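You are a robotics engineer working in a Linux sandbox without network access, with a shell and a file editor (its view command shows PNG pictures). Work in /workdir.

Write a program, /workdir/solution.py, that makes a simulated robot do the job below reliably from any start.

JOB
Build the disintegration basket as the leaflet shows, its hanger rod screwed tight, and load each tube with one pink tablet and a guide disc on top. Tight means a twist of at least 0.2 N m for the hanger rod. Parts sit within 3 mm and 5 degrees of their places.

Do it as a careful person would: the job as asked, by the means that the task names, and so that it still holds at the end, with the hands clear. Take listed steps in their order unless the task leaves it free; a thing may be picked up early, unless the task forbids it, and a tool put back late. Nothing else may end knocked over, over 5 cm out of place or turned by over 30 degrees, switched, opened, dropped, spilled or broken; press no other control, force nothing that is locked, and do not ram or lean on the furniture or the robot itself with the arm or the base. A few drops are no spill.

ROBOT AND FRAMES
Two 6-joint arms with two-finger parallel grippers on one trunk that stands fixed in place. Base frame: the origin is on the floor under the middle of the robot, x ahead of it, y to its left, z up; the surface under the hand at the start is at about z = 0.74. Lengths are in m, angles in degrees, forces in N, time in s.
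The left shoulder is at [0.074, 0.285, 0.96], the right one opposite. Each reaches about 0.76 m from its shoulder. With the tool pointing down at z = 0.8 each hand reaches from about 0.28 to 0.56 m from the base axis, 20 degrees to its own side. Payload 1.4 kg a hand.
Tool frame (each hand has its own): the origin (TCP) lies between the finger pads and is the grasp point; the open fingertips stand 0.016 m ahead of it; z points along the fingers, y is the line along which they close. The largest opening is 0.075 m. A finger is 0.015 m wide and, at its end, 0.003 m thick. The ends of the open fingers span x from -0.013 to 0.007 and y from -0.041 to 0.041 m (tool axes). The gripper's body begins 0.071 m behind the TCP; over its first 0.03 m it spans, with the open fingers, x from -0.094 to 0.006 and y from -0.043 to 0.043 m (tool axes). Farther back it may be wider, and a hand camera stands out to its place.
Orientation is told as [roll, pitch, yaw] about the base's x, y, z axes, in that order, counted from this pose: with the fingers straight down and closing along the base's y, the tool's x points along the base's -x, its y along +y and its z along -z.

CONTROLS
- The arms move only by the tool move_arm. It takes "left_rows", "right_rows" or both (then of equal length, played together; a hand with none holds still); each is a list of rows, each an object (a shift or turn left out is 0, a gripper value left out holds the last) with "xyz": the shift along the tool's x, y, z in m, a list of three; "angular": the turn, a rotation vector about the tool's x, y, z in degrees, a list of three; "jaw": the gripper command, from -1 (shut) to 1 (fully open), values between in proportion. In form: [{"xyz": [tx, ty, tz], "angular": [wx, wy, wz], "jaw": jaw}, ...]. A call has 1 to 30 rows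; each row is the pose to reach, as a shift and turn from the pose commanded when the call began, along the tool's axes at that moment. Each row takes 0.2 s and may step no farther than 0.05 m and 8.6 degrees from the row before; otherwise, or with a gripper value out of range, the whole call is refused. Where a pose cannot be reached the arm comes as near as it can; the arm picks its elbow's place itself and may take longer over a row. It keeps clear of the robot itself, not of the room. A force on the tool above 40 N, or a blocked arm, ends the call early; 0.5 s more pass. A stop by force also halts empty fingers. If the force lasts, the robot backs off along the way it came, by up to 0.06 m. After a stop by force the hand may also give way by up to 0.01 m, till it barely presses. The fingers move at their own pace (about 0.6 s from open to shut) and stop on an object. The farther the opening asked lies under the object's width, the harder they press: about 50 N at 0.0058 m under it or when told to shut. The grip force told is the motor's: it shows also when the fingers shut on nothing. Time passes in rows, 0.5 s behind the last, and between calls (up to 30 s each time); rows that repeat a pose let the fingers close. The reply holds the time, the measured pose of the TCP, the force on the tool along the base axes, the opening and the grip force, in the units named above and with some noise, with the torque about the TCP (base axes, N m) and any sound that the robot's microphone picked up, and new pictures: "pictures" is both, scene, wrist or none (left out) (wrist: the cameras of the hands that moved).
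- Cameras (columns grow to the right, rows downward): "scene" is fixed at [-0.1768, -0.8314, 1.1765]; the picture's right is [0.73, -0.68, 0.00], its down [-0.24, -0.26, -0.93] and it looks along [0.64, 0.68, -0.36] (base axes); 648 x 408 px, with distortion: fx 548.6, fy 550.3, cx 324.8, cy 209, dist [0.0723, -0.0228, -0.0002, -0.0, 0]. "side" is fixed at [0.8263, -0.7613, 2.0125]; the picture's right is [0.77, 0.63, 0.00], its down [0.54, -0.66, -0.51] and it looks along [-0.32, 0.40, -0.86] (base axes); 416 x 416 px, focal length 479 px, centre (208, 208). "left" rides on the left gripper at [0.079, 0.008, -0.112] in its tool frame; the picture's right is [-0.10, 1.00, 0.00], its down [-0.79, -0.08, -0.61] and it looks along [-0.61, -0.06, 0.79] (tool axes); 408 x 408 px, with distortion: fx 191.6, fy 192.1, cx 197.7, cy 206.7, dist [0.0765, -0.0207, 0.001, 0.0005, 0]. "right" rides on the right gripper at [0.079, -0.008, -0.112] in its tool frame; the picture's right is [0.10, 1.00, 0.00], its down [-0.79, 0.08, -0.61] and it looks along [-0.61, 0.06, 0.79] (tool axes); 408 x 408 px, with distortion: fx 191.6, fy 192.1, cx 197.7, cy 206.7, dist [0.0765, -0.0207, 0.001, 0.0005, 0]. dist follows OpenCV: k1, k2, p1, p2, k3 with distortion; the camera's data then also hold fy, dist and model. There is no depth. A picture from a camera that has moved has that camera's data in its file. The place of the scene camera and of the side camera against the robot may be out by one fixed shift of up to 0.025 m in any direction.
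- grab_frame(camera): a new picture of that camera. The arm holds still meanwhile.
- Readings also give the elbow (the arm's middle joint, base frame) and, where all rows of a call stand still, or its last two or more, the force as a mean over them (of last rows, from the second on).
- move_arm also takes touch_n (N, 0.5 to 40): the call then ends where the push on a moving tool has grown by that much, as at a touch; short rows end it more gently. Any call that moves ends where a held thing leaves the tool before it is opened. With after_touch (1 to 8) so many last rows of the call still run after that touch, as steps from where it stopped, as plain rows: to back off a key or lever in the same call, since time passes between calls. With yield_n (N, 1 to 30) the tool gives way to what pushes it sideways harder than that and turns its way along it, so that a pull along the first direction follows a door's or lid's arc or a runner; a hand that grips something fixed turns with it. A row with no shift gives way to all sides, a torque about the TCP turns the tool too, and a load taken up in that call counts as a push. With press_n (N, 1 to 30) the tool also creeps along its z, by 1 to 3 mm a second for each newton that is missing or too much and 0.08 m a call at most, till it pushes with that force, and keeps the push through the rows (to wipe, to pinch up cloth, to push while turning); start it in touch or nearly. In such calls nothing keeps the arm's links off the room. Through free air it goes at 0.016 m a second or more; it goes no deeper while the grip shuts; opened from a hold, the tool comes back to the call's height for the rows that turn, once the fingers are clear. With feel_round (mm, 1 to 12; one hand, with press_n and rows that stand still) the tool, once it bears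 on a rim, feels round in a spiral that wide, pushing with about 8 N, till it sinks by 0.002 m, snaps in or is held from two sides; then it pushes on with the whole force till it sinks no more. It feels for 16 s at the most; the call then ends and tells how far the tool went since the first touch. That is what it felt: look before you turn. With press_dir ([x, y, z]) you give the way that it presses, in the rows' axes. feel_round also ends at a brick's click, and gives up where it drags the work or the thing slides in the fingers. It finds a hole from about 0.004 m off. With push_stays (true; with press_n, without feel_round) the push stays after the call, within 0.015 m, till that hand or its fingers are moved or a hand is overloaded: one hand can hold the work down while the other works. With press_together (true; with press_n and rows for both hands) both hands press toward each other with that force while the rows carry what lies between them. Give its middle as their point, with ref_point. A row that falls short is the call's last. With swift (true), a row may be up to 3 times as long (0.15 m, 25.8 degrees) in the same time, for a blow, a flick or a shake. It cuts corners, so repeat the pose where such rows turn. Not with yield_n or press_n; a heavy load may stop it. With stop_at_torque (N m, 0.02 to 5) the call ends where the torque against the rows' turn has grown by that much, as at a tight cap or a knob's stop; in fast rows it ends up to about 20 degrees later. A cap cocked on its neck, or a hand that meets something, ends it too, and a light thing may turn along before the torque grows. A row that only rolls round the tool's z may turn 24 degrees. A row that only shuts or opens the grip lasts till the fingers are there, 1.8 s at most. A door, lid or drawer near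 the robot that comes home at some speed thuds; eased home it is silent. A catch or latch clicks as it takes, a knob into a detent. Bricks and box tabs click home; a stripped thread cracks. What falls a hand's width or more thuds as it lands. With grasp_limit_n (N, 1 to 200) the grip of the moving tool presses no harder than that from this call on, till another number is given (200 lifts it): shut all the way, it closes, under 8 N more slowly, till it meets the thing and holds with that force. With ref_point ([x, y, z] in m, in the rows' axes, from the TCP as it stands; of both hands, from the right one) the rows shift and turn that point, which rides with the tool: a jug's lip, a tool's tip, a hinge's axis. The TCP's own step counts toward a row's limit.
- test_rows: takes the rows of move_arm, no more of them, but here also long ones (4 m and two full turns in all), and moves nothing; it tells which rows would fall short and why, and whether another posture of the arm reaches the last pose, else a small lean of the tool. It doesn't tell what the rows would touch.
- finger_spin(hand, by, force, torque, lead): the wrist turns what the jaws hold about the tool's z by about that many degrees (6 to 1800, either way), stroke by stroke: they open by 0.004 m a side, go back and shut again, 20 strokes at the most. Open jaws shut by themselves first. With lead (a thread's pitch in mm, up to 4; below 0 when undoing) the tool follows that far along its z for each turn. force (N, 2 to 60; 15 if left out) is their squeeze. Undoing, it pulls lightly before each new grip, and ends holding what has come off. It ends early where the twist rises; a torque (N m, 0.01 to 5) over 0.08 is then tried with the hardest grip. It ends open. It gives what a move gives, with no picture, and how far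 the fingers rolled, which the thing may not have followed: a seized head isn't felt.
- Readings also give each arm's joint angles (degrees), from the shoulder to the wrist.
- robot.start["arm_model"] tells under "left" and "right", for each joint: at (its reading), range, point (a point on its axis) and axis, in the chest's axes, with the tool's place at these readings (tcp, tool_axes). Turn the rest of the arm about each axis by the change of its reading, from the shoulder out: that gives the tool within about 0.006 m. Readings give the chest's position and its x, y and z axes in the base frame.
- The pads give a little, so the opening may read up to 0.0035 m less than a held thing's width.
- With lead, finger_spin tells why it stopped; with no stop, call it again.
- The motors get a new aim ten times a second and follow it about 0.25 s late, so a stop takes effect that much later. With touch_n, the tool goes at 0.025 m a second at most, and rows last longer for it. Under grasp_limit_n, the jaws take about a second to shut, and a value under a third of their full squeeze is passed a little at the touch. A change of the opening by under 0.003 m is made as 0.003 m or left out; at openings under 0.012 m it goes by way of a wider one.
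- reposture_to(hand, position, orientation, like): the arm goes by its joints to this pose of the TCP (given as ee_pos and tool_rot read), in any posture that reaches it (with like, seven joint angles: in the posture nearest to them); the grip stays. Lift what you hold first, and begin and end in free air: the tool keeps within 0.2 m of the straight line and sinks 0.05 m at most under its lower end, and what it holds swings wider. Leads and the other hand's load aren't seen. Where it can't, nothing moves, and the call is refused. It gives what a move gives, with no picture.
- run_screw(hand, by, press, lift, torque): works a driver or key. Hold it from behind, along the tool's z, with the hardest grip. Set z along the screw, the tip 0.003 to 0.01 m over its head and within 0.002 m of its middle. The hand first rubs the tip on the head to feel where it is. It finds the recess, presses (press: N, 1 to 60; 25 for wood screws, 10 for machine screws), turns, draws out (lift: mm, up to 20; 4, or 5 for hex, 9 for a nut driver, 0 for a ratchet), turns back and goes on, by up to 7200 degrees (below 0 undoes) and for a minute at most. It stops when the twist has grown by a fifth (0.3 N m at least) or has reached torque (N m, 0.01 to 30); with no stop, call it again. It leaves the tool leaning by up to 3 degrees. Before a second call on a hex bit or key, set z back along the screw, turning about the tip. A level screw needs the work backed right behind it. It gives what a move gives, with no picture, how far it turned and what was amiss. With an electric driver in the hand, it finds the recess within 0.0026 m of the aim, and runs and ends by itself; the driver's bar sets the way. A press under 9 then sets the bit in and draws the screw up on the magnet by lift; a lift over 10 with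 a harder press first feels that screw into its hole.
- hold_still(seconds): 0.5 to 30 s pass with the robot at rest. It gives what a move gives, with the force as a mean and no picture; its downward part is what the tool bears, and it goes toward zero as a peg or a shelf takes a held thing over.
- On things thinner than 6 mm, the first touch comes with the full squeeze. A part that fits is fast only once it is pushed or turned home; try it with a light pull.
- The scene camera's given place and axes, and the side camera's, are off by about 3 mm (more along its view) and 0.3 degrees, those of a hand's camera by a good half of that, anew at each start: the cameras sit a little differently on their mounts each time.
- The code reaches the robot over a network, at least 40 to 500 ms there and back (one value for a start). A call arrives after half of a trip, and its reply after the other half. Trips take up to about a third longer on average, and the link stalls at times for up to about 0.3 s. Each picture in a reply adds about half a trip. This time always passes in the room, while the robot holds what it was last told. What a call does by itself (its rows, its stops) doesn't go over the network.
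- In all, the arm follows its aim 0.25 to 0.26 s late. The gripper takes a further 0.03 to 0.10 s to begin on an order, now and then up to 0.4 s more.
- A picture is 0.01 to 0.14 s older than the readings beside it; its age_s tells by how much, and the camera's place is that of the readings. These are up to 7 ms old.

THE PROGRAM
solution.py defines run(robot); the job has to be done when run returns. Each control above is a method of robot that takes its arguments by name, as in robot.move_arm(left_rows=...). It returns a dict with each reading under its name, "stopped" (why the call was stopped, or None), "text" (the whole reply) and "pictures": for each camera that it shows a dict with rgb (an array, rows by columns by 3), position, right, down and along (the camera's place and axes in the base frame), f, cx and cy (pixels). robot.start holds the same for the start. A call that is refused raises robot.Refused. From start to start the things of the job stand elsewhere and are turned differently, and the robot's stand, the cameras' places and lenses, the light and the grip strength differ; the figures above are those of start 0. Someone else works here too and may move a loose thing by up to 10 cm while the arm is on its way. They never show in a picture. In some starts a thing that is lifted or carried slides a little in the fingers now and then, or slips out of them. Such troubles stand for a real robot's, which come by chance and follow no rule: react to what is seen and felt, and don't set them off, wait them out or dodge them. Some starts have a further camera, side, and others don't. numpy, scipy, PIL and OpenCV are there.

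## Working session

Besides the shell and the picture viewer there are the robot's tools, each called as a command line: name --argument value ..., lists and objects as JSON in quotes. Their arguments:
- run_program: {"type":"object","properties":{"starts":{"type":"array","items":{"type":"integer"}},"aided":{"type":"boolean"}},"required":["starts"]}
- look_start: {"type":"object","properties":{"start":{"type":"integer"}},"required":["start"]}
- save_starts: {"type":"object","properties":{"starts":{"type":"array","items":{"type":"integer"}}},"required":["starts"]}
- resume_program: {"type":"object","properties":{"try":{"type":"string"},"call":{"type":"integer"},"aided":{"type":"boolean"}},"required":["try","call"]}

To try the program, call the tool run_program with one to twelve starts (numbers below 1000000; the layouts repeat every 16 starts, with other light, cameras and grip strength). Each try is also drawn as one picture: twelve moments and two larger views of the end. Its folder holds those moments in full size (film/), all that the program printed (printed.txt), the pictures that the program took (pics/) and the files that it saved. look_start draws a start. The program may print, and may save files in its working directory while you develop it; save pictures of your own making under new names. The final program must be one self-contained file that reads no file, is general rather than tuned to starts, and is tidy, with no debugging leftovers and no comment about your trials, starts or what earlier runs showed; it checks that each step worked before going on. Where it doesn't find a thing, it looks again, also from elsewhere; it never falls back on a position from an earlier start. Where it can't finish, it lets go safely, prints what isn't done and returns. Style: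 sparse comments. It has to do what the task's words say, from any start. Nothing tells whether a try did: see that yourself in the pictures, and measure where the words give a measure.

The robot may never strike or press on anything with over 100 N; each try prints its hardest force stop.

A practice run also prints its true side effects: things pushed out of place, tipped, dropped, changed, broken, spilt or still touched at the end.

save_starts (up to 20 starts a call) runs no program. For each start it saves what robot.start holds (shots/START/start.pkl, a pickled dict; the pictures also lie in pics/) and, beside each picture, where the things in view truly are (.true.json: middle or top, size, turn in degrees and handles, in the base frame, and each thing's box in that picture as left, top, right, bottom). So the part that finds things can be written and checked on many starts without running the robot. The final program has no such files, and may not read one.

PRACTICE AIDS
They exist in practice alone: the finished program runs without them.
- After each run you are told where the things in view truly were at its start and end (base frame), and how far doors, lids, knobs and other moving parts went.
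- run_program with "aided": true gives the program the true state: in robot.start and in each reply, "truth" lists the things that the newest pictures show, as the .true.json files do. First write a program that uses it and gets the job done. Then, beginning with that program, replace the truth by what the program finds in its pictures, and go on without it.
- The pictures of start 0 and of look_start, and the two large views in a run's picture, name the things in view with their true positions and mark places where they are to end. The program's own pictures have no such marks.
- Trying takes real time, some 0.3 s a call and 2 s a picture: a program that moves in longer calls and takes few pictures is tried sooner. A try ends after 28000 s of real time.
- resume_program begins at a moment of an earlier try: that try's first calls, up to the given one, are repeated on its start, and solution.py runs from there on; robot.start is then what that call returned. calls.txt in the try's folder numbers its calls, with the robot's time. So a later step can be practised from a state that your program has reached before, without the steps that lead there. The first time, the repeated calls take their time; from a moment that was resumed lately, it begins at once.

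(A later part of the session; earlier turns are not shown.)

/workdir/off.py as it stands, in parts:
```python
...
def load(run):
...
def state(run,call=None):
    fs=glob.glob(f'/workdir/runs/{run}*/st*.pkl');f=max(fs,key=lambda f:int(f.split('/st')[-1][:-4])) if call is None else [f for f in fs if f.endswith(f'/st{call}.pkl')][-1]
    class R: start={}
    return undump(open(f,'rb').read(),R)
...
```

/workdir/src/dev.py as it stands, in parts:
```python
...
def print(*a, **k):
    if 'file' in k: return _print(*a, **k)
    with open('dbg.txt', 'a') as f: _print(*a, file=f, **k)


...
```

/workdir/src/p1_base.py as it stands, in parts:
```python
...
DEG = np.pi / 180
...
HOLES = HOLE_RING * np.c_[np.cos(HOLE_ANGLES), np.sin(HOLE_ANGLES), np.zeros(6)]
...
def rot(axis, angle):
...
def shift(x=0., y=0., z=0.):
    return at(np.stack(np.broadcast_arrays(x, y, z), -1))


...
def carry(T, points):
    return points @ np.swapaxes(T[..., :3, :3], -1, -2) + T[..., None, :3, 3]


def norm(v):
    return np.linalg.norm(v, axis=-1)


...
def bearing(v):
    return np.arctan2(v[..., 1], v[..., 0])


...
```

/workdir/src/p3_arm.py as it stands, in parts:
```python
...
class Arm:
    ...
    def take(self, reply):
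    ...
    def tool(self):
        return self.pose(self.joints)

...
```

```bash
cd /workdir && grep -E "^(DISC)|touch|top plate|load|sight" runs/037_start85/dbg.txt | sed 's/ \+/ /g' | cut -c1-120 | awk '/^DISC/{n=0} /touch/{n++; if(n==1)print; next} n==0' ; python - <<'E'
exec(open('/workdir/off.py').read())
job=state('037_start85');print(carry(job.base,HOLES)*1e3)
E
```

```text
DISC 2 [ 546.03 -308.95 758.93] ('right', 6.7, True, 30, 30) call 917
 sight disc 0.96 27 [-0.85 -0.12 -0.84] -0.5
 sight disc 0.89 25 [-0.33 0.15 -0.43] 0.0
 load 0.12 [ 0.27 -0.11 1.47] [ 0.61 -0.37 -0.36]
 top plate 0.82 150 [-0.46 0.13 -0.84] [ 0.08 0.05 -0.49]
 load 0.1 [0.02 0.11 0.13] [ 0.01 0.3 -0. ]
 top plate 0.71 93 [-0.56 0.24 -0.68] [ 0.22 0.11 -0.54]
 touch [-0.24 0.24 0.02] 3.0 [(524, -73, 845, 2)]
DISC 1 [ 539.62 -401.07 759. ] ('right', 8.1, True, 30, 30) call 956
 sight disc 0.96 27 [-1.53 0.53 -0.84] -0.2
 sight disc 1.0 28 [-0.22 -0.19 -0.26] 0.3
 load 0.06 [-0.01 -0.07 0.79] [-0.09 0.56 0.05]
 top plate 0.92 169 [-0.33 0.3 -0.45] [-0.04 0. -0.35]
 load 0.05 [-0.24 0.15 0.21] [-0.38 0.01 0.22]
 top plate 0.79 108 [-0.31 0.45 -0.74] [-0.1 0.01 -0.4 ]
 touch [-0.53 0.14 -1.46] 1.8 [(524, -44, 844, 1)]
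DISC 3 [ 549.05 -263.02 758.79] ('right', 9.3, True, 32, 32) call 995
 sight disc 1.0 28 [-0.56 -0.29 -0.63] -0.5
 sight disc 0.93 26 [-0.39 0.15 -0.52] -0.3
 load 0.06 [-0.07 0.16 1.2 ] [-0.11 -0.56 0.07]
 top plate 0.89 166 [-0.06 -0.06 -0.66] [ 0.11 0.09 -0.38]
 load 0.07 [-0.1 0.33 1.05] [-0.26 -0.3 0.17]
 top plate 0.8 118 [-0.09 -0.39 -0.7 ] [ 0.16 0.14 -0.61]
 touch [-0.38 0.71 0.96] 5.8 [(548, -88, 846, 0)]
DISC 5 [ 542.99 -355.1 758.89] ('right', 10.3, True, 30, 30) call 1053
 sight disc 0.89 25 [-1.16 -0.17 -0.88] -0.3
 sight disc 0.96 27 [-0.24 0.3 -0.33] 0.1
 top plate 0.68 139 [ 0.1 0.24 -0.61] [-0.08 0.18 0.01]
 top plate 0.73 143 [ 0.3 0.58 -0.45] [0.01 0.13 0.08]
 touch [1.09 0.47 2.87] 8.1 [(580, -41, 849, 0)]
DISC 0 [ 536.39 -447.12 758.95] ('right', 11.5, True, 30, 30) call 1176
 sight disc 0.96 27 [-1.36 0.51 -0.86] -0.4
 sight disc 0.96 27 [-0.32 -0.51 -0.27] 0.2
 load 0.05 [ 0.37 -0.09 1.72] [-0.22 -0.21 0.13]
 top plate 0.83 164 [ 0.16 0.29 -0.65] [-0.1 0.06 -0.16]
 load 0.07 [ 0.43 -0.13 1.65] [-0.23 0.2 0.13]
 top plate 0.74 128 [ 0.4 -0.31 -0.56] [-0.12 0.1 -0.26]
 load 0.04 [ 0.15 0.05 -0.09] [-0.15 0.31 0.08]
 top plate 0.75 130 [ 0.34 -0.15 -0.53] [-0.12 0.09 -0.31]
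 touch [ 0.51 -0.21 1.07] 4.2 []
DISC 4 [ 552.58 -217.22 758.79] ('right', 12.3, True, 33, 32) call 1214
 sight disc 0.89 25 [-0.95 -0.25 -0.94] -0.5
 sight disc 0.75 21 [-0.43 0.49 -0.45] 0.1
 load 0.04 [ 0.32 -0.04 1.25] [ 0.28 2.12 -0.17]
 top plate 0.86 169 [-0.36 0.65 -0.67] [0.14 0.09 0.27]
 load 0.11 [0.23 0. 1.16] [-0.25 2.25 0.16]
 top plate 0.77 128 [-0.6 0.93 -1.11] [0.2 0.13 0.09]
 load 0.08 [-0.06 -0.04 0.1 ] [ 0.1 0.03 -0.07]
 top plate 0.78 129 [-0.43 0.93 -0.95] [0.23 0.15 0.13]
 touch [ 0.02 -0.16 -0.05] 2.7 [(577, -72, 845, 2)]
[[550.17 -30.3  766.  ]
 [523.25 -45.69 766.  ]
 [523.12 -76.69 766.  ]
 [549.9  -92.3  766.  ]
 [576.81 -76.92 766.  ]
 [576.95 -45.92 766.  ]]
```

```bash
cd /workdir && cat > t84.py <<'E'
import sys,gc
exec(open('off.py').read())
# disc in the tool frame by truth (gauge from the fitted tubes): before closing, after, lifted, at the gate; in level axes (forward, side, up)
for run in sys.argv[1:]:
    job=state(run);d=_pickle.load(open(glob.glob(f'/workdir/runs/{run}*/log.pkl')[-1],'rb'));L=d['log'];print(run)
    tu=np.array([t['centre'] for _,_,r in L[-300:] for t in r.get('truth',[]) if 'tube' in t['name'] and abs(t['centre'][2]-.799)<.0015]);H=carry(job.base,HOLES)
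    g=np.mean([np.mean([t-H[k] for t in tu if norm((t-H[k])[:2])<.012],0) for k in range(6)],0)*[1,1,0]
    def rel(i,side):
        a=job.arms[side=='right'];rep=L[i][2]
        if side+'_width' not in rep: return None
        a.take(rep);a.slack=.15*DEG;c=(a.tool@shift(.007,0,.015))[:3,3]
        T=[np.array(t['centre'])-g for t in rep.get('truth',[]) if 'disc' in t['name'] and norm(np.array(t['centre'])-c)<.015]
        return T and (T[0]-c)@rot(Z,bearing(a.tool[:3,1])-np.pi/2)[:3,:3]*1e3
    for i,(n,kw,rep) in enumerate(L):
        for side in('left','right'):
            if kw.get(side+'_rows') and kw.get('grasp_limit_n')==40:
                j=next(j for j in range(i-1,0,-1) if L[j][0]=='move_arm')
                lows=[r for r in (rel(k,side) for k in range(i+2,min(i+14,len(L)))) if r is not None and len(r)]
                a=job.arms[side=='right'];a.take(rep)
                print('  ',i+d['first'],side[0],'L%d'%round(np.arccos(-a.tool[2,2])/DEG),'before',np.round(rel(j,side),1),'shut',np.round(rel(i,side),1),'up',np.round(rel(i+1,side),1),'over lid',np.round(np.mean(lows,0),1) if lows else '')
    del d,L;gc.collect()
E
python t84.py 037_start85 036_start85 036_start43 036_start58 035_start55 034_start41
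```

```text
037_start85
   930 r L31 before [ 2.5 -1.8  0.1] shut [3.3 0.5 1.3] up [ 2.7 -0.1  0.7] over lid [2.4 0.3 0.4]
   971 r L30 before [ 2.3 -1.7  0.3] shut [3.  0.1 1.8] up [2.8 0.9 1. ] over lid [2.1 0.2 0.5]
   1006 r L33 before [ 1.8 -2.4  0.6] shut [ 0.9 -0.6  0.2] up [ 0.1  1.1 -0.8] over lid [ 0.4  0.6 -1.1]
   1064 r L31 before [3.4 1.3 0.6] shut [3.1 1.4 0.9] up [ 2.3  1.1 -0.2] over lid [ 2.3  0.4 -0.8]
   1187 r L30 before [] shut [] up [] over lid 
   1230 r L33 before [ 3.  -2.   1.5] shut [ 2.9 -0.   2.2] up [3.1 0.4 1.1] over lid [3.5 1.  1.3]
036_start85
   930 r L31 before [ 4.2 -2.1  0.3] shut [ 4.7 -0.7  0.9] up [ 4.3 -0.8 -0.5] over lid [ 2.8 -0.3 -0.5]
   983 r L31 before [ 4.7 -1.3  1.1] shut [5.6 0.3 0.8] up [ 5.6 -0.2 -0.1] over lid [ 4.8 -0.4 -0.3]
   1054 r L31 before [ 4.8 -2.4  0.8] shut [ 4.4 -0.9  0.8] up [3.8 0.3 0.6] over lid [ 3.4  0.4 -0.4]
   1121 r L31 before [] shut [] up [] over lid 
   1180 l L55 before [ 2.3 -0.5  1.7] shut [ 4.  -1.   2.3] up [ 3.5 -1.7  1.7] over lid [3.2 1.1 1.4]
   1230 r L40 before [ 5.7 -2.4  1.2] shut [] up [] over lid 
   1261 r L41 before [ 3.9 -1.6  1.1] shut [ 3.4 -0.5  1.8] up [4.6 1.1 0. ] over lid [ 3.6 -0.1  0.3]
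   1459 r L40 before [ 5.3 -0.8  2. ] shut [6.9 0.3 2.3] up [ 6.3 -1.2  1.8] over lid [ 7.6 -0.4  1. ]
036_start43
   635 r L20 before [ 7.6 -1.6  0.6] shut [7.8 0.3 1.3] up [ 7.1 -0.9  0.8] over lid [4.7 0.8 1. ]
   692 r L20 before [8.  1.4 0.5] shut [7.9 1.5 1. ] up [7.8 1.1 0.1] over lid [3.6 0.  0.8]
   720 r L20 before [ 8.8  0.9 -0.8] shut [ 8.2  2.3 -0.3] up [ 8.2  0.4 -1.8] over lid [ 5.5  0.2 -0.2]
   770 r L20 before [ 6.2 -1.4  0.6] shut [ 6.4 -0.8  1.5] up [ 6.2 -0.7  0. ] over lid [4.8 1.7 0.7]
   829 r L20 before [ 8.6  2.6 -0.7] shut [ 8.9  2.6 -0.1] up [ 8.5  2.5 -0.6] over lid [2.3 1.9 0.4]
   858 r L20 before [] shut [] up [] over lid 
036_start58
   735 r L20 before [6.1 0.2 0.4] shut [ 5.  -0.6  0.7] up [ 4.8 -0.5  0. ] over lid [4.7 0.2 0.3]
   777 l L30 before [5.6 0.7 1.7] shut [5.1 0.8 1.5] up [4.5 1.2 1.4] over lid [ 4.4 -0.   1.4]
   814 r L21 before [4.3 0.1 0.9] shut [ 3.9 -0.6  1.3] up [ 3.4 -0.4  0.7] over lid [ 2.3 -0.3  0.6]
   857 l L35 before [ 4.6  1.2 -0.3] shut [15.6  1.4 -0.5] up [14.2  1.7 -0.9] over lid 
   886 r L20 before [5.6 1.9 0.5] shut [5.5 0.8 0.8] up [4.9 0.3 0.5] over lid [ 4.3 -0.2  0.2]
   930 r L20 before [] shut [] up [] over lid 
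   965 r L20 before [ 6.5 -1.2  1.5] shut [ 5.2 -0.7  1.8] up [ 5.2 -0.3  0.4] over lid [3.9 0.1 0.8]
035_start55
   627 l L20 before [6.4 1.8 1.1] shut [7.5 2.1 3. ] up [7.  1.8 1.7] over lid [ 5.1 -0.1  2.3]
   690 l L20 before [7.4 2.5 0.8] shut [7.9 2.2 2.7] up [7.8 1.1 1.4] over lid [6.2 0.8 1.9]
   725 l L25 before [6.8 1.5 2.5] shut [7.1 1.5 2.4] up [5.9 0.8 2. ] over lid [ 4.3 -2.2  1.9]
   774 r L35 before [] shut [] up [] over lid 
   872 l L20 before [] shut [] up [] over lid 
   915 l L30 before [6.  5.6 0.6] shut [6.4 4.6 2.9] up [6.2 3.  1.4] over lid [4.3 1.5 2.4]
   995 r L40 before [ 7.2 -2.7  1.6] shut [ 7.  -0.5  1.7] up [ 6.9 -0.6  0.2] over lid [4.6 0.6 1.7]
034_start41
   713 r L1 before [] shut [] up [] over lid [ 9.5 -1.1 -0.8]
   745 r L0 before [] shut [] up [] over lid [ 9.5  1.5 -1. ]
   799 r L0 before [] shut [] up [] over lid [ 9.6  1.8 -1. ]
   835 r L15 before [ 3.8  1.5 -1.1] shut [ 3.3  1.  -1.1] up [ 3.7  1.3 -2.8] over lid [ 3.1  0.1 -1.5]
   873 r L10 before [] shut [] up [] over lid 
   914 r L15 before [] shut [] up [] over lid 
```

```bash
cd /workdir; ls; wc -l src/*.py; ls runs | tail -20
```

```text
build.py
cache.py
dev
e.py
err0.py
fing.py
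fite.py
fitk.py
fitp.py
fitp2.py
fitt.py
fr.py
g.sh
maps.py
mont.py
off.py
pics
runs
s.sh
shots
solution.py
src
src_bak1
src_bak2
src_bak3
src_bak4
src_bak5
src_bak6
src_bak7
src_bak8
start0
sub.py
t.py
t1.py
t10.py
t11.py
t12.py
t13.py
t14.py
t15.py
t16.py
t17.py
t18.py
t19.py
t2.py
t20.py
t21.py
t22.py
t23.py
t24.py
t25.py
t26.py
t27.py
t28.py
t29.py
t3.py
t30.py
t31.py
t32.py
t33.py
t34.py
t35.py
t36.py
t37.py
t38.py
t39.py
t4.py
t40.py
t41.py
t42.py
t43.py
t44.py
t45.py
t46.py
t47.py
t48.py
t49.py
t5.py
t50.py
t50b.py
t51.py
t52.py
t53.py
t54.py
t55.py
t56.py
t57.py
t58.py
t59.py
t6.py
t60.py
t61.py
t62.py
t63.py
t64.py
t65.py
t66.py
t67.py
t68.py
t69.py
t7.py
t70.py
t71.py
t72.py
t73.py
t74.py
t75.py
t76.py
t77.py
t78.py
t79.py
t8.py
t80.py
t81.py
t82.py
t83.py
t84.py
t9.py
up.py
v
    80 src/dev.py
   192 src/p1_base.py
   308 src/p2_view.py
   217 src/p3_arm.py
    98 src/p4_calib.py
   200 src/p5_find.py
   256 src/p6_plan.py
   236 src/p7_site.py
   218 src/p8_hand.py
   416 src/p9_job.py
     8 src/x_1.py
    20 src/x_2.py
    36 src/x_3.py
    36 src/x_4.py
    21 src/x_5.py
    39 src/x_cal.py
     6 src/x_disc.py
     8 src/x_rod.py
    20 src/x_survey.py
    10 src/z_run.py
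  2425 total
028_start32
029_start32
030_start48
030_start49
030_start51
030_start54
031_start49
032_start36
032_start37
033_start37
034_start39
034_start41
034_start53
035_start42
035_start55
035_start69
036_start43
036_start58
036_start85
037_start85
```

```bash
cd /workdir; cat src/p9_job.py
```

```text
# ---------------------------------------------------------------- the job

RISE = {TUBE: 0.09, LID: 0.025, ROD: 0.1, TABLET: 0.04, DISC: 0.035}
SEAT_GAPE = 6 * MM
STROKE_STEP = 5 * DEG
MOST_STROKES, MOST_WIPES, MOST_EARLY_DRAGS, MOST_STEPS, MOST_SETBACKS = 30, 8, 5, 90, 12
TIGHT_READING = 0.36  # N m, with up to 0.1 of joint friction in it


class Job(Hands):
    def __init__(self, robot):
        super().__init__(robot)
        self.tight, self.drags = False, 0

    def seat(self, kind, k, solids):
        pose = self.base @ SEATS[kind][k]
        gape, sight_cost = (2 * MM, 3) if kind is DISC else (SEAT_GAPE, 0)
        return Goal(kind, pose, solids, RISE[kind], gape, sight_cost, self.failures_of(kind, pose[:3, 3]))

    def order_pockets(self):
        """Leaves those pockets till last that can be reached between their neighbours."""
        left, order = list(self.empty[TUBE]), []
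        while left:
            def cost(k):
                others = [solid for j in left if j != k for solid in TUBE.solids(self.base @ SEATS[TUBE][j])]
                return min(self.seat(TUBE, k, self.fixed + others).table(arm)[0].min() for arm in self.arms)
            order.insert(0, min(left, key=cost))
            left.remove(order[0])
        self.empty[TUBE] = order

    @staticmethod
    def displacement(view, shape, pose, room, name, least=0.35):
        """How something shows displaced from where the calibration has it."""
        fit = Fit([view], shape, pose, room)
        print('  ' + name, round(fit.quality, 2), fit.count, (fit.place - pose[:3, 3]) * 1e3, untwist(fit.pose @ inv(pose))[3:] / DEG)  #D
        if fit.quality < least:
            raise Setback(f'the {name} is not in its place')
        return fit.pose @ inv(pose)

    def see_base(self, view):
        return self.displacement(view, lambda eye: base_shape(eye, HOLES[self.empty[TUBE]]), self.base, slack(2, 2, 0.3, 0.3), 'lower plate')

    def see_lid(self, view):
        return self.displacement(view, lid_shape, self.base @ SEATS[LID][0], slack(2, 1, 0.3, 1), 'top plate', 0.15)

    def start(self, thing):
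        kind = thing.kind
        return Goal(kind, thing.pose, self.solids(thing), kind.lift, GAPE, 2, self.failures_of(kind, thing.place))

    def rests(self, kind, solids):
        return [] if kind is ROD else rests_for(kind, free_spots(self.arms, solids, self.base), solids)

    def is_wedged(self, thing):
        """Whether a tablet is too near a wall to lie flat."""
        walls = [solid for solid in self.fixed if solid.pose[2, 3] + solid.half[2] > thing.place[2]]
        return thing.kind is TABLET and any(solid.distance(thing.place) < TABLET_R + 0.5 * MM for solid in walls)

    def fetch(self, thing):
        """Brings a thing to a better place, in an unusual grip or by dragging it. Tells whether there was a way."""
        start, tries = self.start(thing), self.failures_of(thing.kind, thing.place)
        drag = self.plan_drag(thing, start.solids) if self.is_wedged(thing) or tries % 3 == 0 else None
        leg = None if drag else odd_leg(self.arms, start, self.rests(start.kind, start.solids), np.random.default_rng(len(self.failures)))
        print('FETCH', thing.kind.name, thing.place * 1e3, leg and (leg.arm.side, round(float(leg.cost), 1), round(np.arccos(-leg.pick[2, 2]) / DEG), round(np.arccos(-leg.place[2, 2]) / DEG)), 'call', self.robot.n)  #D
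        if leg:
            self.pick(thing, leg)
            self.set_down(leg)
            return True
        drag = self.plan_drag(thing, start.solids) if drag is None else drag
        if drag:
            self.drags += 1
            self.drag(thing, *drag)
            self.look_round()
        return bool(drag)

    def next_in_lee(self):
        """A thing that had better be taken before the basket stands in the way."""
        for thing in self.loose[::-1]:
            if thing.in_lee is None:
                parts = (TUBE,) if thing.kind in (TUBE, LID) else (TUBE, LID, ROD)
                basket = [solid for kind in parts for seat in SEATS[kind] for solid in kind.solids(self.base @ seat)]
                thing.in_lee = thing.kind is not ROD and self.awkwardness(thing.kind, thing.pose, self.fixed + self.fences + basket) > 14
            if thing.in_lee and thing.merit > 0.35 and self.failures_of(thing.kind, thing.place) < 2:
                return thing

    def fit_next(self, kind):
        """Takes the handiest thing of a kind to a seat, or as far as one grip allows."""
        things = [thing for thing in self.loose if thing.kind is kind]
        urgent = self.next_in_lee() if kind is TUBE and self.drags < MOST_EARLY_DRAGS else None
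        if urgent and urgent.kind is not TUBE:
            self.failures.append((urgent.kind, urgent.place))
            return self.fetch(urgent)
        if not things:
            self.failures.append((None, np.zeros(3)))
            raise Setback(f'no {kind.name} is in sight')
        solids = self.solids()
        seats = {self.seat(kind, k, solids): k for k in self.empty[kind][:1 if kind is TUBE else 6]}
        failures = {thing: self.failures_of(kind, thing.place) for thing in things}
        starts = {self.start(thing): thing for thing in ([urgent] if urgent else things)}
        start, end = min(itertools.product(starts, seats),
                         key=lambda pair: (min(best_leg(self.arms, *pair).cost, 30) + 5 * max(failures[starts[pair[0]]] - 1, 0)
                                           + 30 * (starts[pair[0]].merit < 0.35)))
        thing = starts[start]
        self.failures.append((kind, thing.place))
        leg = first_leg(self.arms, start, end, self.rests(start.kind, start.solids))
        print(kind.name.upper(), seats[end], thing.place * 1e3, leg and (leg.arm.side, round(float(leg.cost), 1), leg.end is end, round(np.arccos(-leg.pick[2, 2]) / DEG), round(np.arccos(-leg.place[2, 2]) / DEG)), 'call', self.robot.n)  #D
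        if leg is None or failures[thing] % 3 == 2 or (self.is_wedged(thing) and failures[thing] < 2):
            if self.fetch(thing):
                return
            if leg is None:
                raise Setback(f'the {kind.name} cannot be reached')
        self.pick(thing, leg)
        if leg.end is not end:
            return self.set_down(leg)
        self.failures[-1] = kind, end.pose[:3, 3]
        {TUBE: self.seat_tube, LID: self.seat_lid, ROD: self.seat_rod, TABLET: self.drop_tablet, DISC: self.drop_disc}[kind](leg)
        if kind in (TUBE, LID, ROD):
            thing.pose = end.pose
            self.fitted.append(thing)
        elif not self.holds(kind, seats[end]):
            raise Setback(f'the {kind.name} has missed its tube')
        self.failures.pop()
        self.empty[kind].remove(seats[end])

    def set_down(self, leg):
        arm = leg.arm
        tool = self.line_up(leg, self.bring(leg), lambda view: np.eye(4), shift(z=5.5 * MM))
        arm.push(tool, arm.pressing(2 * MM) @ shift(z=-2 * MM) @ tool)
        thing = self.let_go(arm, GAPE)
        thing.pose, thing.in_lee = self.on_support(leg.end.pose, thing.kind, 0.012), False
        self.loose.append(thing)

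    def seat_tube(self, leg):
        arm = leg.arm
        self.enter(leg, self.see_base, POCKET_DEPTH, POCKET_DEPTH)
        self.let_go(arm, SEAT_GAPE)
        self.robot.tag = 'out'  #D
        self.displacement(arm.look(), rim_shape, leg.end.pose, slack(1.5, 1, 0.01, 0.01), 'tube', 0.5)

    def seat_lid(self, leg):
        arm = leg.arm
        self.enter(leg, self.see_base, RECESS_DEPTH, RECESS_DEPTH)
        lid = self.let_go(arm, GAPE)
        self.robot.tag = 'out'  #D
        fit = Fit([arm.look()], lid_shape, leg.end.pose, slack(3, 3, 2, 3))
        off = untwist(inv(leg.end.pose) @ fit.pose)
        print('  seated', round(fit.quality, 2), off / ([MM] * 3 + [DEG] * 3))  #D
        if fit.quality < 0.35 or abs(off[:3]).max() > 3 * MM or norm(off[3:5]) > 2 * DEG or abs(off[5]) > 5 * DEG:
            lid.pose = fit.pose
            self.loose.append(lid)
            raise Setback('the top plate is not seated')

    def lower_rod(self, leg, see_seat, entry):
        """Once the bore guides the rod, it is held lightly, so that it follows and does not bind."""
        arm = leg.arm
        tool = self.enter(leg, see_seat, entry, 8 * MM)
        arm.jaws(0, grasp_limit_n=10)
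        height = arm.miss(tool)[2]
        arm.sink(shift(z=height) @ tool, np.linspace(0, height, 9)[1:], 7 * MM)
        print('  stud', arm.miss(tool)[:3] * 1e3, arm.reply[arm.side + '_finger_force'])  #D
        self.let_go(arm, GAPE, 0.03)

    def seat_rod(self, leg):
        self.lower_rod(leg, self.see_lid, ROD_LEN - 4 * MM)
        self.robot.tag = 'out'  #D
        self.displacement(leg.arm.look(), rod_shape, leg.end.pose, slack(1, 3, 0.3, 0.01), 'rod', 0.2)

    def plan_stroke(self):
        """The arm and the grips, about the knob's underside, of the best quarter turn clockwise."""
        knob = Goal(ROD, at(self.base[:3, 3]) @ shift(z=HUB_TOP), self.solids(self.fitted[-1]), 0.04, GAPE)
        strokes = []
        for arm, lean in itertools.product(self.arms, range(10, 55, 5)):
            grips = rot(Z, np.arange(30, -30, -1) * STROKE_STEP) @ grip(lean, 15 * MM)
            costs = knob.judge(arm, knob.pose @ grips) + lean / 30
            strokes += [(costs[k:k + 19].max(), arm, grips[k:k + 19]) for k in range(len(grips) - 18)]
        cost, arm, grips = min(strokes, key=lambda stroke: stroke[0])
        if cost == np.inf:
            raise Setback('the knob cannot be turned')
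        return arm, grips

    def plate_turn(self, view):
        """How far the top plate is turned clockwise from its place."""
        seat = self.base @ SEATS[LID][0]
        fits = [Fit([view], lid_shape, seat @ rot(Z, turn * DEG), slack(2, 2, 0.5, 4)) for turn in (0, -7, -14, -21)]
        print('  turn', [(f.count, round(bearing((inv(seat) @ f.pose)[:3, 0]) / DEG, 1)) for f in fits])  #D
        return -bearing((inv(seat) @ max(fits, key=lambda fit: fit.count).pose)[:3, 0])

    def stroke(self, arm, tools):
        """Turns the knob, slowly once it resists, and back if the top plate comes along. Tells whether to go on."""
        arm.glide(shift(z=-2 * MM) @ tools[1:], pace=0.035, stop_at_torque=0.25)
        for step in range(norm(untwist(inv(tools) @ arm.tool)[:, 3:]).argmin() + 1, len(tools)):
            arm.glide(tools[[step]], look=True)
            torque, turn = arm.reply[arm.side + '_torque'][2], self.plate_turn(arm.look())
            print('  snug', step, torque)  #D
            if turn > 3.5 * DEG:
                arm.glide(tools[[max(step - round(turn / STROKE_STEP), 0)]])
                return False
            if torque > TIGHT_READING:
                self.tight = True
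                return False
        return True

    def tighten(self):
        """Turns the knob in quarter turns until the twist is well over what is asked."""
        arm, grips = self.plan_stroke()
        knob = self.base[:3, 3] + [0, 0, HUB_TOP]
        self.robot.tag = 'knob'  #D
        view = self.go(arm, arm.solve(shift(z=0.04) @ at(knob) @ grips[0]), ROD.width + GAPE, look=True)
        tools = at(carry(self.see_lid(view), knob[None])[0]) @ grips
        arm.descend(tools[0], (0.02, 0.008, 0.003))
        for _ in range(MOST_STROKES):
            arm.creep(shift(z=MM) @ tools[0])
            arm.jaws(0, 4, grasp_limit_n=60)
            go_on = self.grips(arm, ROD) and self.stroke(arm, tools)
            print('STROKE', _, arm.opening, arm.reply[arm.side + '_torque'], arm.miss(tools[0])[2] * 1e3)  #D
            arm.jaws(ROD.width + GAPE)
            if not go_on:
                break
            arm.glide(tools[::-1], pace=0.035)
        arm.take_lead()
        arm.rise(0.04)
        if not self.tight:
            raise Setback('the rod did not come tight')
        self.fitted[-1].pose = at(knob)

    def drop_tablet(self, leg):
        arm = leg.arm
        self.line_up(leg, self.bring(leg), self.see_lid, np.eye(4), 1.5 * MM)
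        self.let_go(arm, SEAT_GAPE, 0.025)

    def drop_disc(self, leg):
        """Stirs the disc lightly on the mouth of its hole, which is hardly wider, and presses it in until the fingertips
        meet the plate; let go any higher, it may tumble. Later tries lie nearer or farther, as the camera tells that least well."""
        arm, pose = leg.arm, self.bring(leg)
        away = unit((pose - arm.tool @ arm.mount)[:3, 3] * [1, 1, 0])
        for tries, farther in enumerate(np.array([0, 1.5, -1.5, 3, -3, 0, 1.5, -1.5]) * MM):
            over = at(farther * away) @ shift(z=DISC_THICK / 2)
            home = self.line_up(leg, pose, self.see_lid, shift(z=4 * MM) @ over)
            mouth, plate = over @ home, (home @ arm.hold)[2, 3]
            arm.push(mouth, shift(z=-2 * MM) @ mouth)
            print('  touch', arm.miss(mouth)[:3] * 1e3, round((arm.lowest - plate) * 1e3, 1), self.robot.disc(arm))  #D
            press = arm.pressing(3 * MM)
            for _ in range(3):
                arm.stir(press @ mouth, np.linspace(1, 2.5, 16) * MM)
                print('  stir1', arm.miss(mouth)[:3] * 1e3, round((arm.lowest - plate) * 1e3, 1), self.robot.disc(arm))  #D
                if arm.lowest - plate < 2.5 * MM:
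                    break
                press = at(arm.miss(mouth)[:3] * [-1, -1, 0]) @ press
            for depth in (4 * MM, 7 * MM, 10 * MM):
                arm.stir(arm.pressing(depth) @ shift(z=-2 * MM) @ arm.tool, np.linspace(2, 0.7, 12) * MM)
                print('  stir2', arm.miss(mouth)[:3] * 1e3, round((arm.lowest - plate) * 1e3, 1), self.robot.disc(arm), arm.reply[arm.side + '_wrist_force'])  #D
                if arm.lowest - plate > 3.2 * MM:
                    break
            if arm.lowest - plate < (1.2 + 0.15 * tries) * MM:
                arm.push(shift(z=2 * MM) @ arm.tool)
                print('  eased', arm.miss(mouth)[:3] * 1e3, round((arm.lowest - plate) * 1e3, 1), self.robot.disc(arm))  #D
                self.robot.tag = 'in'; arm.look()  #D
                self.let_go(arm, 3.5 * MM, 0.025)
                return
            arm.rise(0.012)
        raise Setback('the disc does not go in')

    def over_hole(self, hole, height, sight_cost):
        """The arm and the pose that best hold shut fingertips this high over a hole."""
        goal = Goal(DISC, hole @ shift(z=-DISC_THICK / 2), self.solids(), 0.035 - height, -DISC.width, sight_cost)
        grips = np.array([tip_grip(lean, DISC_THICK / 2 + height) for lean in LEANS])
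        options = [(cost + lean / 20 + 2 * (arm is not self.active), arm, tool)
                   for arm in self.arms for cost, tool, lean in zip(*goal.options(arm, grips), LEANS)]
        cost, arm, tool = min(options, key=lambda option: option[0])
        if cost == np.inf:
            raise Setback('a hole cannot be reached')
        return arm, tool

    def stuck_disc(self, hole):
        """Looks into a hole. Returns the pose of a disc that sticks in it, or None if the green of the tube shows."""
        arm, tool = self.over_hole(hole, 0.03, 8)
        self.robot.tag = 'check'  #D
        view = self.go(arm, arm.solve(tool), 0, look=True)
        seen = self.see_lid(view) @ hole

        def tint(*radii):
            points = np.vstack([circle((0, 0, 0), radius * MM, 24, view.eye)[0] for radius in radii])
            red, green, _ = sample(view.colour, view.pixel(carry(seen, points))).T
            return np.median(1 - red / (green + 0.01))

        disc, clearness = match_bores(view, seen @ shift(z=-1.5 * MM), np.diag(slack(0.7, 1, 14, 0.01)))
        print('  hole', round(tint(2, 4, 6) - tint(14.5), 3), round(clearness, 2), round(np.arccos(disc[2, 2]) / DEG), (disc - seen)[:3, 3] * 1e3, [(t['centre'][2], t['tilt']) for t in arm.reply.get('truth', []) if 'disc' in t['name'] and norm(t['centre'][:2] - hole[:2, 3]) < 0.018])  #D
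        if tint(2, 4, 6) - tint(14.5) < 0.06 or (clearness > 0.15 and disc[2, 2] > np.cos(40 * DEG)):
            return hole @ inv(seen) @ disc

    def wipe(self, hole, disc):
        """Strokes a disc that has stuck in the mouth of its hole toward its high side, so that it drops."""
        arm, tool = self.over_hole(hole, 4 * MM, 0)
        self.robot.tag = 'wipe'  #D
        view = self.go(arm, arm.solve(shift(z=0.03) @ tool), 0, look=True)
        uphill = -unit(disc[:3, 2] * [1, 1, 0])
        top = carry(disc, BORES[:1])[0] - hole[:3, 3]
        start = self.see_lid(view) @ at(top + 3 * MM * uphill) @ shift(z=-4 * MM) @ tool
        arm.descend(start, (0.015, 0.009, 0.006))
        arm.push(*[at(way * MM * uphill) @ shift(z=-3 * MM) @ start for way in range(0, 13, 1)])
        print('  wipe', arm.miss(start)[:3] * 1e3, uphill)  #D
        arm.rise(0.02)

    def look_down(self, hole):
        """Takes a camera straight over a tube. Returns the kind of part that lies uppermost at its bottom, if any."""
        random = np.random.default_rng(len(self.failures))
        height, spin, aside, nod = random.uniform([0.09, -np.pi, -0.5, -0.6], [0.2, np.pi, 0.5, -0.3], (8000, 4)).T
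        cameras = hole @ shift(z=height) @ rot(X, np.pi) @ rot(Z, spin) @ rot(Y, aside) @ rot(X, nod)
        options = []
        for arm in self.arms:
            joints = arm.solve(cameras @ inv(arm.mount), 5 * DEG)
            costs = norm(joints - arm.joints) + 10 * height + stretch_cost(joints) + 3 * (arm is not self.active)
            best = np.argsort(costs)[:min(400, np.isfinite(costs).sum())]
            gaps = np.maximum(self.room(arm, joints[best], self.solids(), 0), 1e-4)
            options += [(costs[k] + 0.1 / gap, arm, joints[k]) for k, gap in zip(best, gaps) if gap > 0.015]
        if not options:
            raise Setback('a tube cannot be looked into')
        _, arm, joints = min(options, key=lambda option: option[0])
        self.robot.tag = 'down'  #D
        view = self.go(arm, joints, 0, look=True)
        tablet_top = self.see_lid(view) @ hole @ shift(z=TABLET_THICK - POCKET_DEPTH - LID_TOP)
        u, v = grid(*[np.arange(-10, 11) * MM] * 2)
        bottom = carry(tablet_top, np.c_[u, v, 0 * u][np.hypot(u, v) <= 10 * MM])
        pink = np.quantile(sample(view.pink / (view.grey + 0.05), view.pixel(bottom)), 0.88)
        clearness = match_bores(view, tablet_top @ shift(z=DISC_THICK / 2), np.diag(slack(1, 2, 3, 0.01)))[1]
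        print('  DOWN', round(pink, 2), round(clearness, 2), (view.eye - hole[:3, 3]) * 1e3, [(t['name'][-6:], t['centre'][2]) for t in arm.reply.get('truth', []) if t['name'][-4:] in ('disc', 'blet') and norm(t['centre'][:2] - hole[:2, 3]) < 0.018])  #D
        return TABLET if pink > 0.25 else DISC if clearness > 0.2 else None

    def holds(self, kind, k):
        """Whether a tube holds its tablet, or its disc; a disc that sticks in the mouth is freed."""
        hole = self.base @ shift(z=LID_TOP) @ at(HOLES[k])
        for _ in range(MOST_WIPES):
            uppermost = self.look_down(hole)
            if uppermost or kind is TABLET:
                return uppermost is kind
            disc = self.stuck_disc(hole)
            if disc is None:
                return True
            self.wipe(hole, disc)
        raise Setback('a disc sticks in its hole')

    @property
    def kind(self):
        """The kind of part whose turn it is."""
        return next((kind for kind in SEATS if self.empty[kind] or (kind is ROD and not self.tight)), None)

    def empty_hand(self):
        """Draws the working hand back, and sets down what it still holds."""
        arm = self.active
        if arm is None:
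            return
        if arm.held and not self.grips(arm, arm.held.kind):
            arm.held = None
        with suppress(Setback):
            arm.rise(0.09 if arm.held and arm.held.kind is ROD else 0.03)
        if arm.held:
            kind, solids = arm.held.kind, self.solids()
            rests = self.rests(kind, solids) or [Goal(ROD, self.rod_in_holder, solids, ROD.lift, GAPE)]
            _, tools, rest = min(((*rest.options(arm, inv(arm.hold)[None]), rest) for rest in rests), key=lambda option: option[0][0])
            leg = SimpleNamespace(arm=arm, place=tools[0], end=rest)
            if kind is ROD:
                self.lower_rod(leg, lambda view: np.eye(4), HOLDER[2] - HOLDER_FLOOR)
            else:
                self.set_down(leg)

    def set_up(self):
        for arm in self.arms:
            arm.travel([arm.station(*PARK)], opening=0)
        self.look_round(self.calibrate(self.survey(SURVEY)), furnish=True)
        self.order_pockets()

    def recover(self):
        """Finds out anew where things are; a missing tablet or disc may have fallen into a tube."""
        self.empty_hand()
        self.look_round()
        kind = self.kind
        if kind in (TABLET, DISC):
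            missing = self.in_sight(kind) < len(self.empty[kind])
            for k in list(self.empty[kind]):
                if (missing or self.failures_of(kind, (self.base @ SEATS[kind][k])[:3, 3])) and self.holds(kind, k):
                    self.empty[kind].remove(k)

    def work(self):
        if self.base is None:
            self.set_up()
        upset, setbacks = False, 0
        for _ in range(MOST_STEPS):
            if self.kind is None or setbacks > MOST_SETBACKS:
                break
            self.robot.dump(self)  #D
            kind, undone = self.kind, self.undone()
            try:
                if upset:
                    self.recover()
                elif self.empty[kind]:
                    self.fit_next(kind)
                else:
                    self.tighten()
                upset = kind is TUBE and self.kind is LID
            except (Setback, self.robot.Refused) as setback:
                print('SETBACK', setback, 'call', self.robot.n)  #D
                self.robot.setback()  #D
                upset, setbacks = True, setbacks + 1
            setbacks *= undone == self.undone()

    def finish(self):
        with suppress(Setback, self.robot.Refused):
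            self.empty_hand()
        with suppress(Setback, self.robot.Refused):
            if self.active:
                self.park()

    def undone(self):
        tasks = [f'{count} x {kind.name} to be put in' for kind, count in self.wanted.items() if count]
        return tasks + ['the rod to be screwed tight'] * (not self.tight)
```

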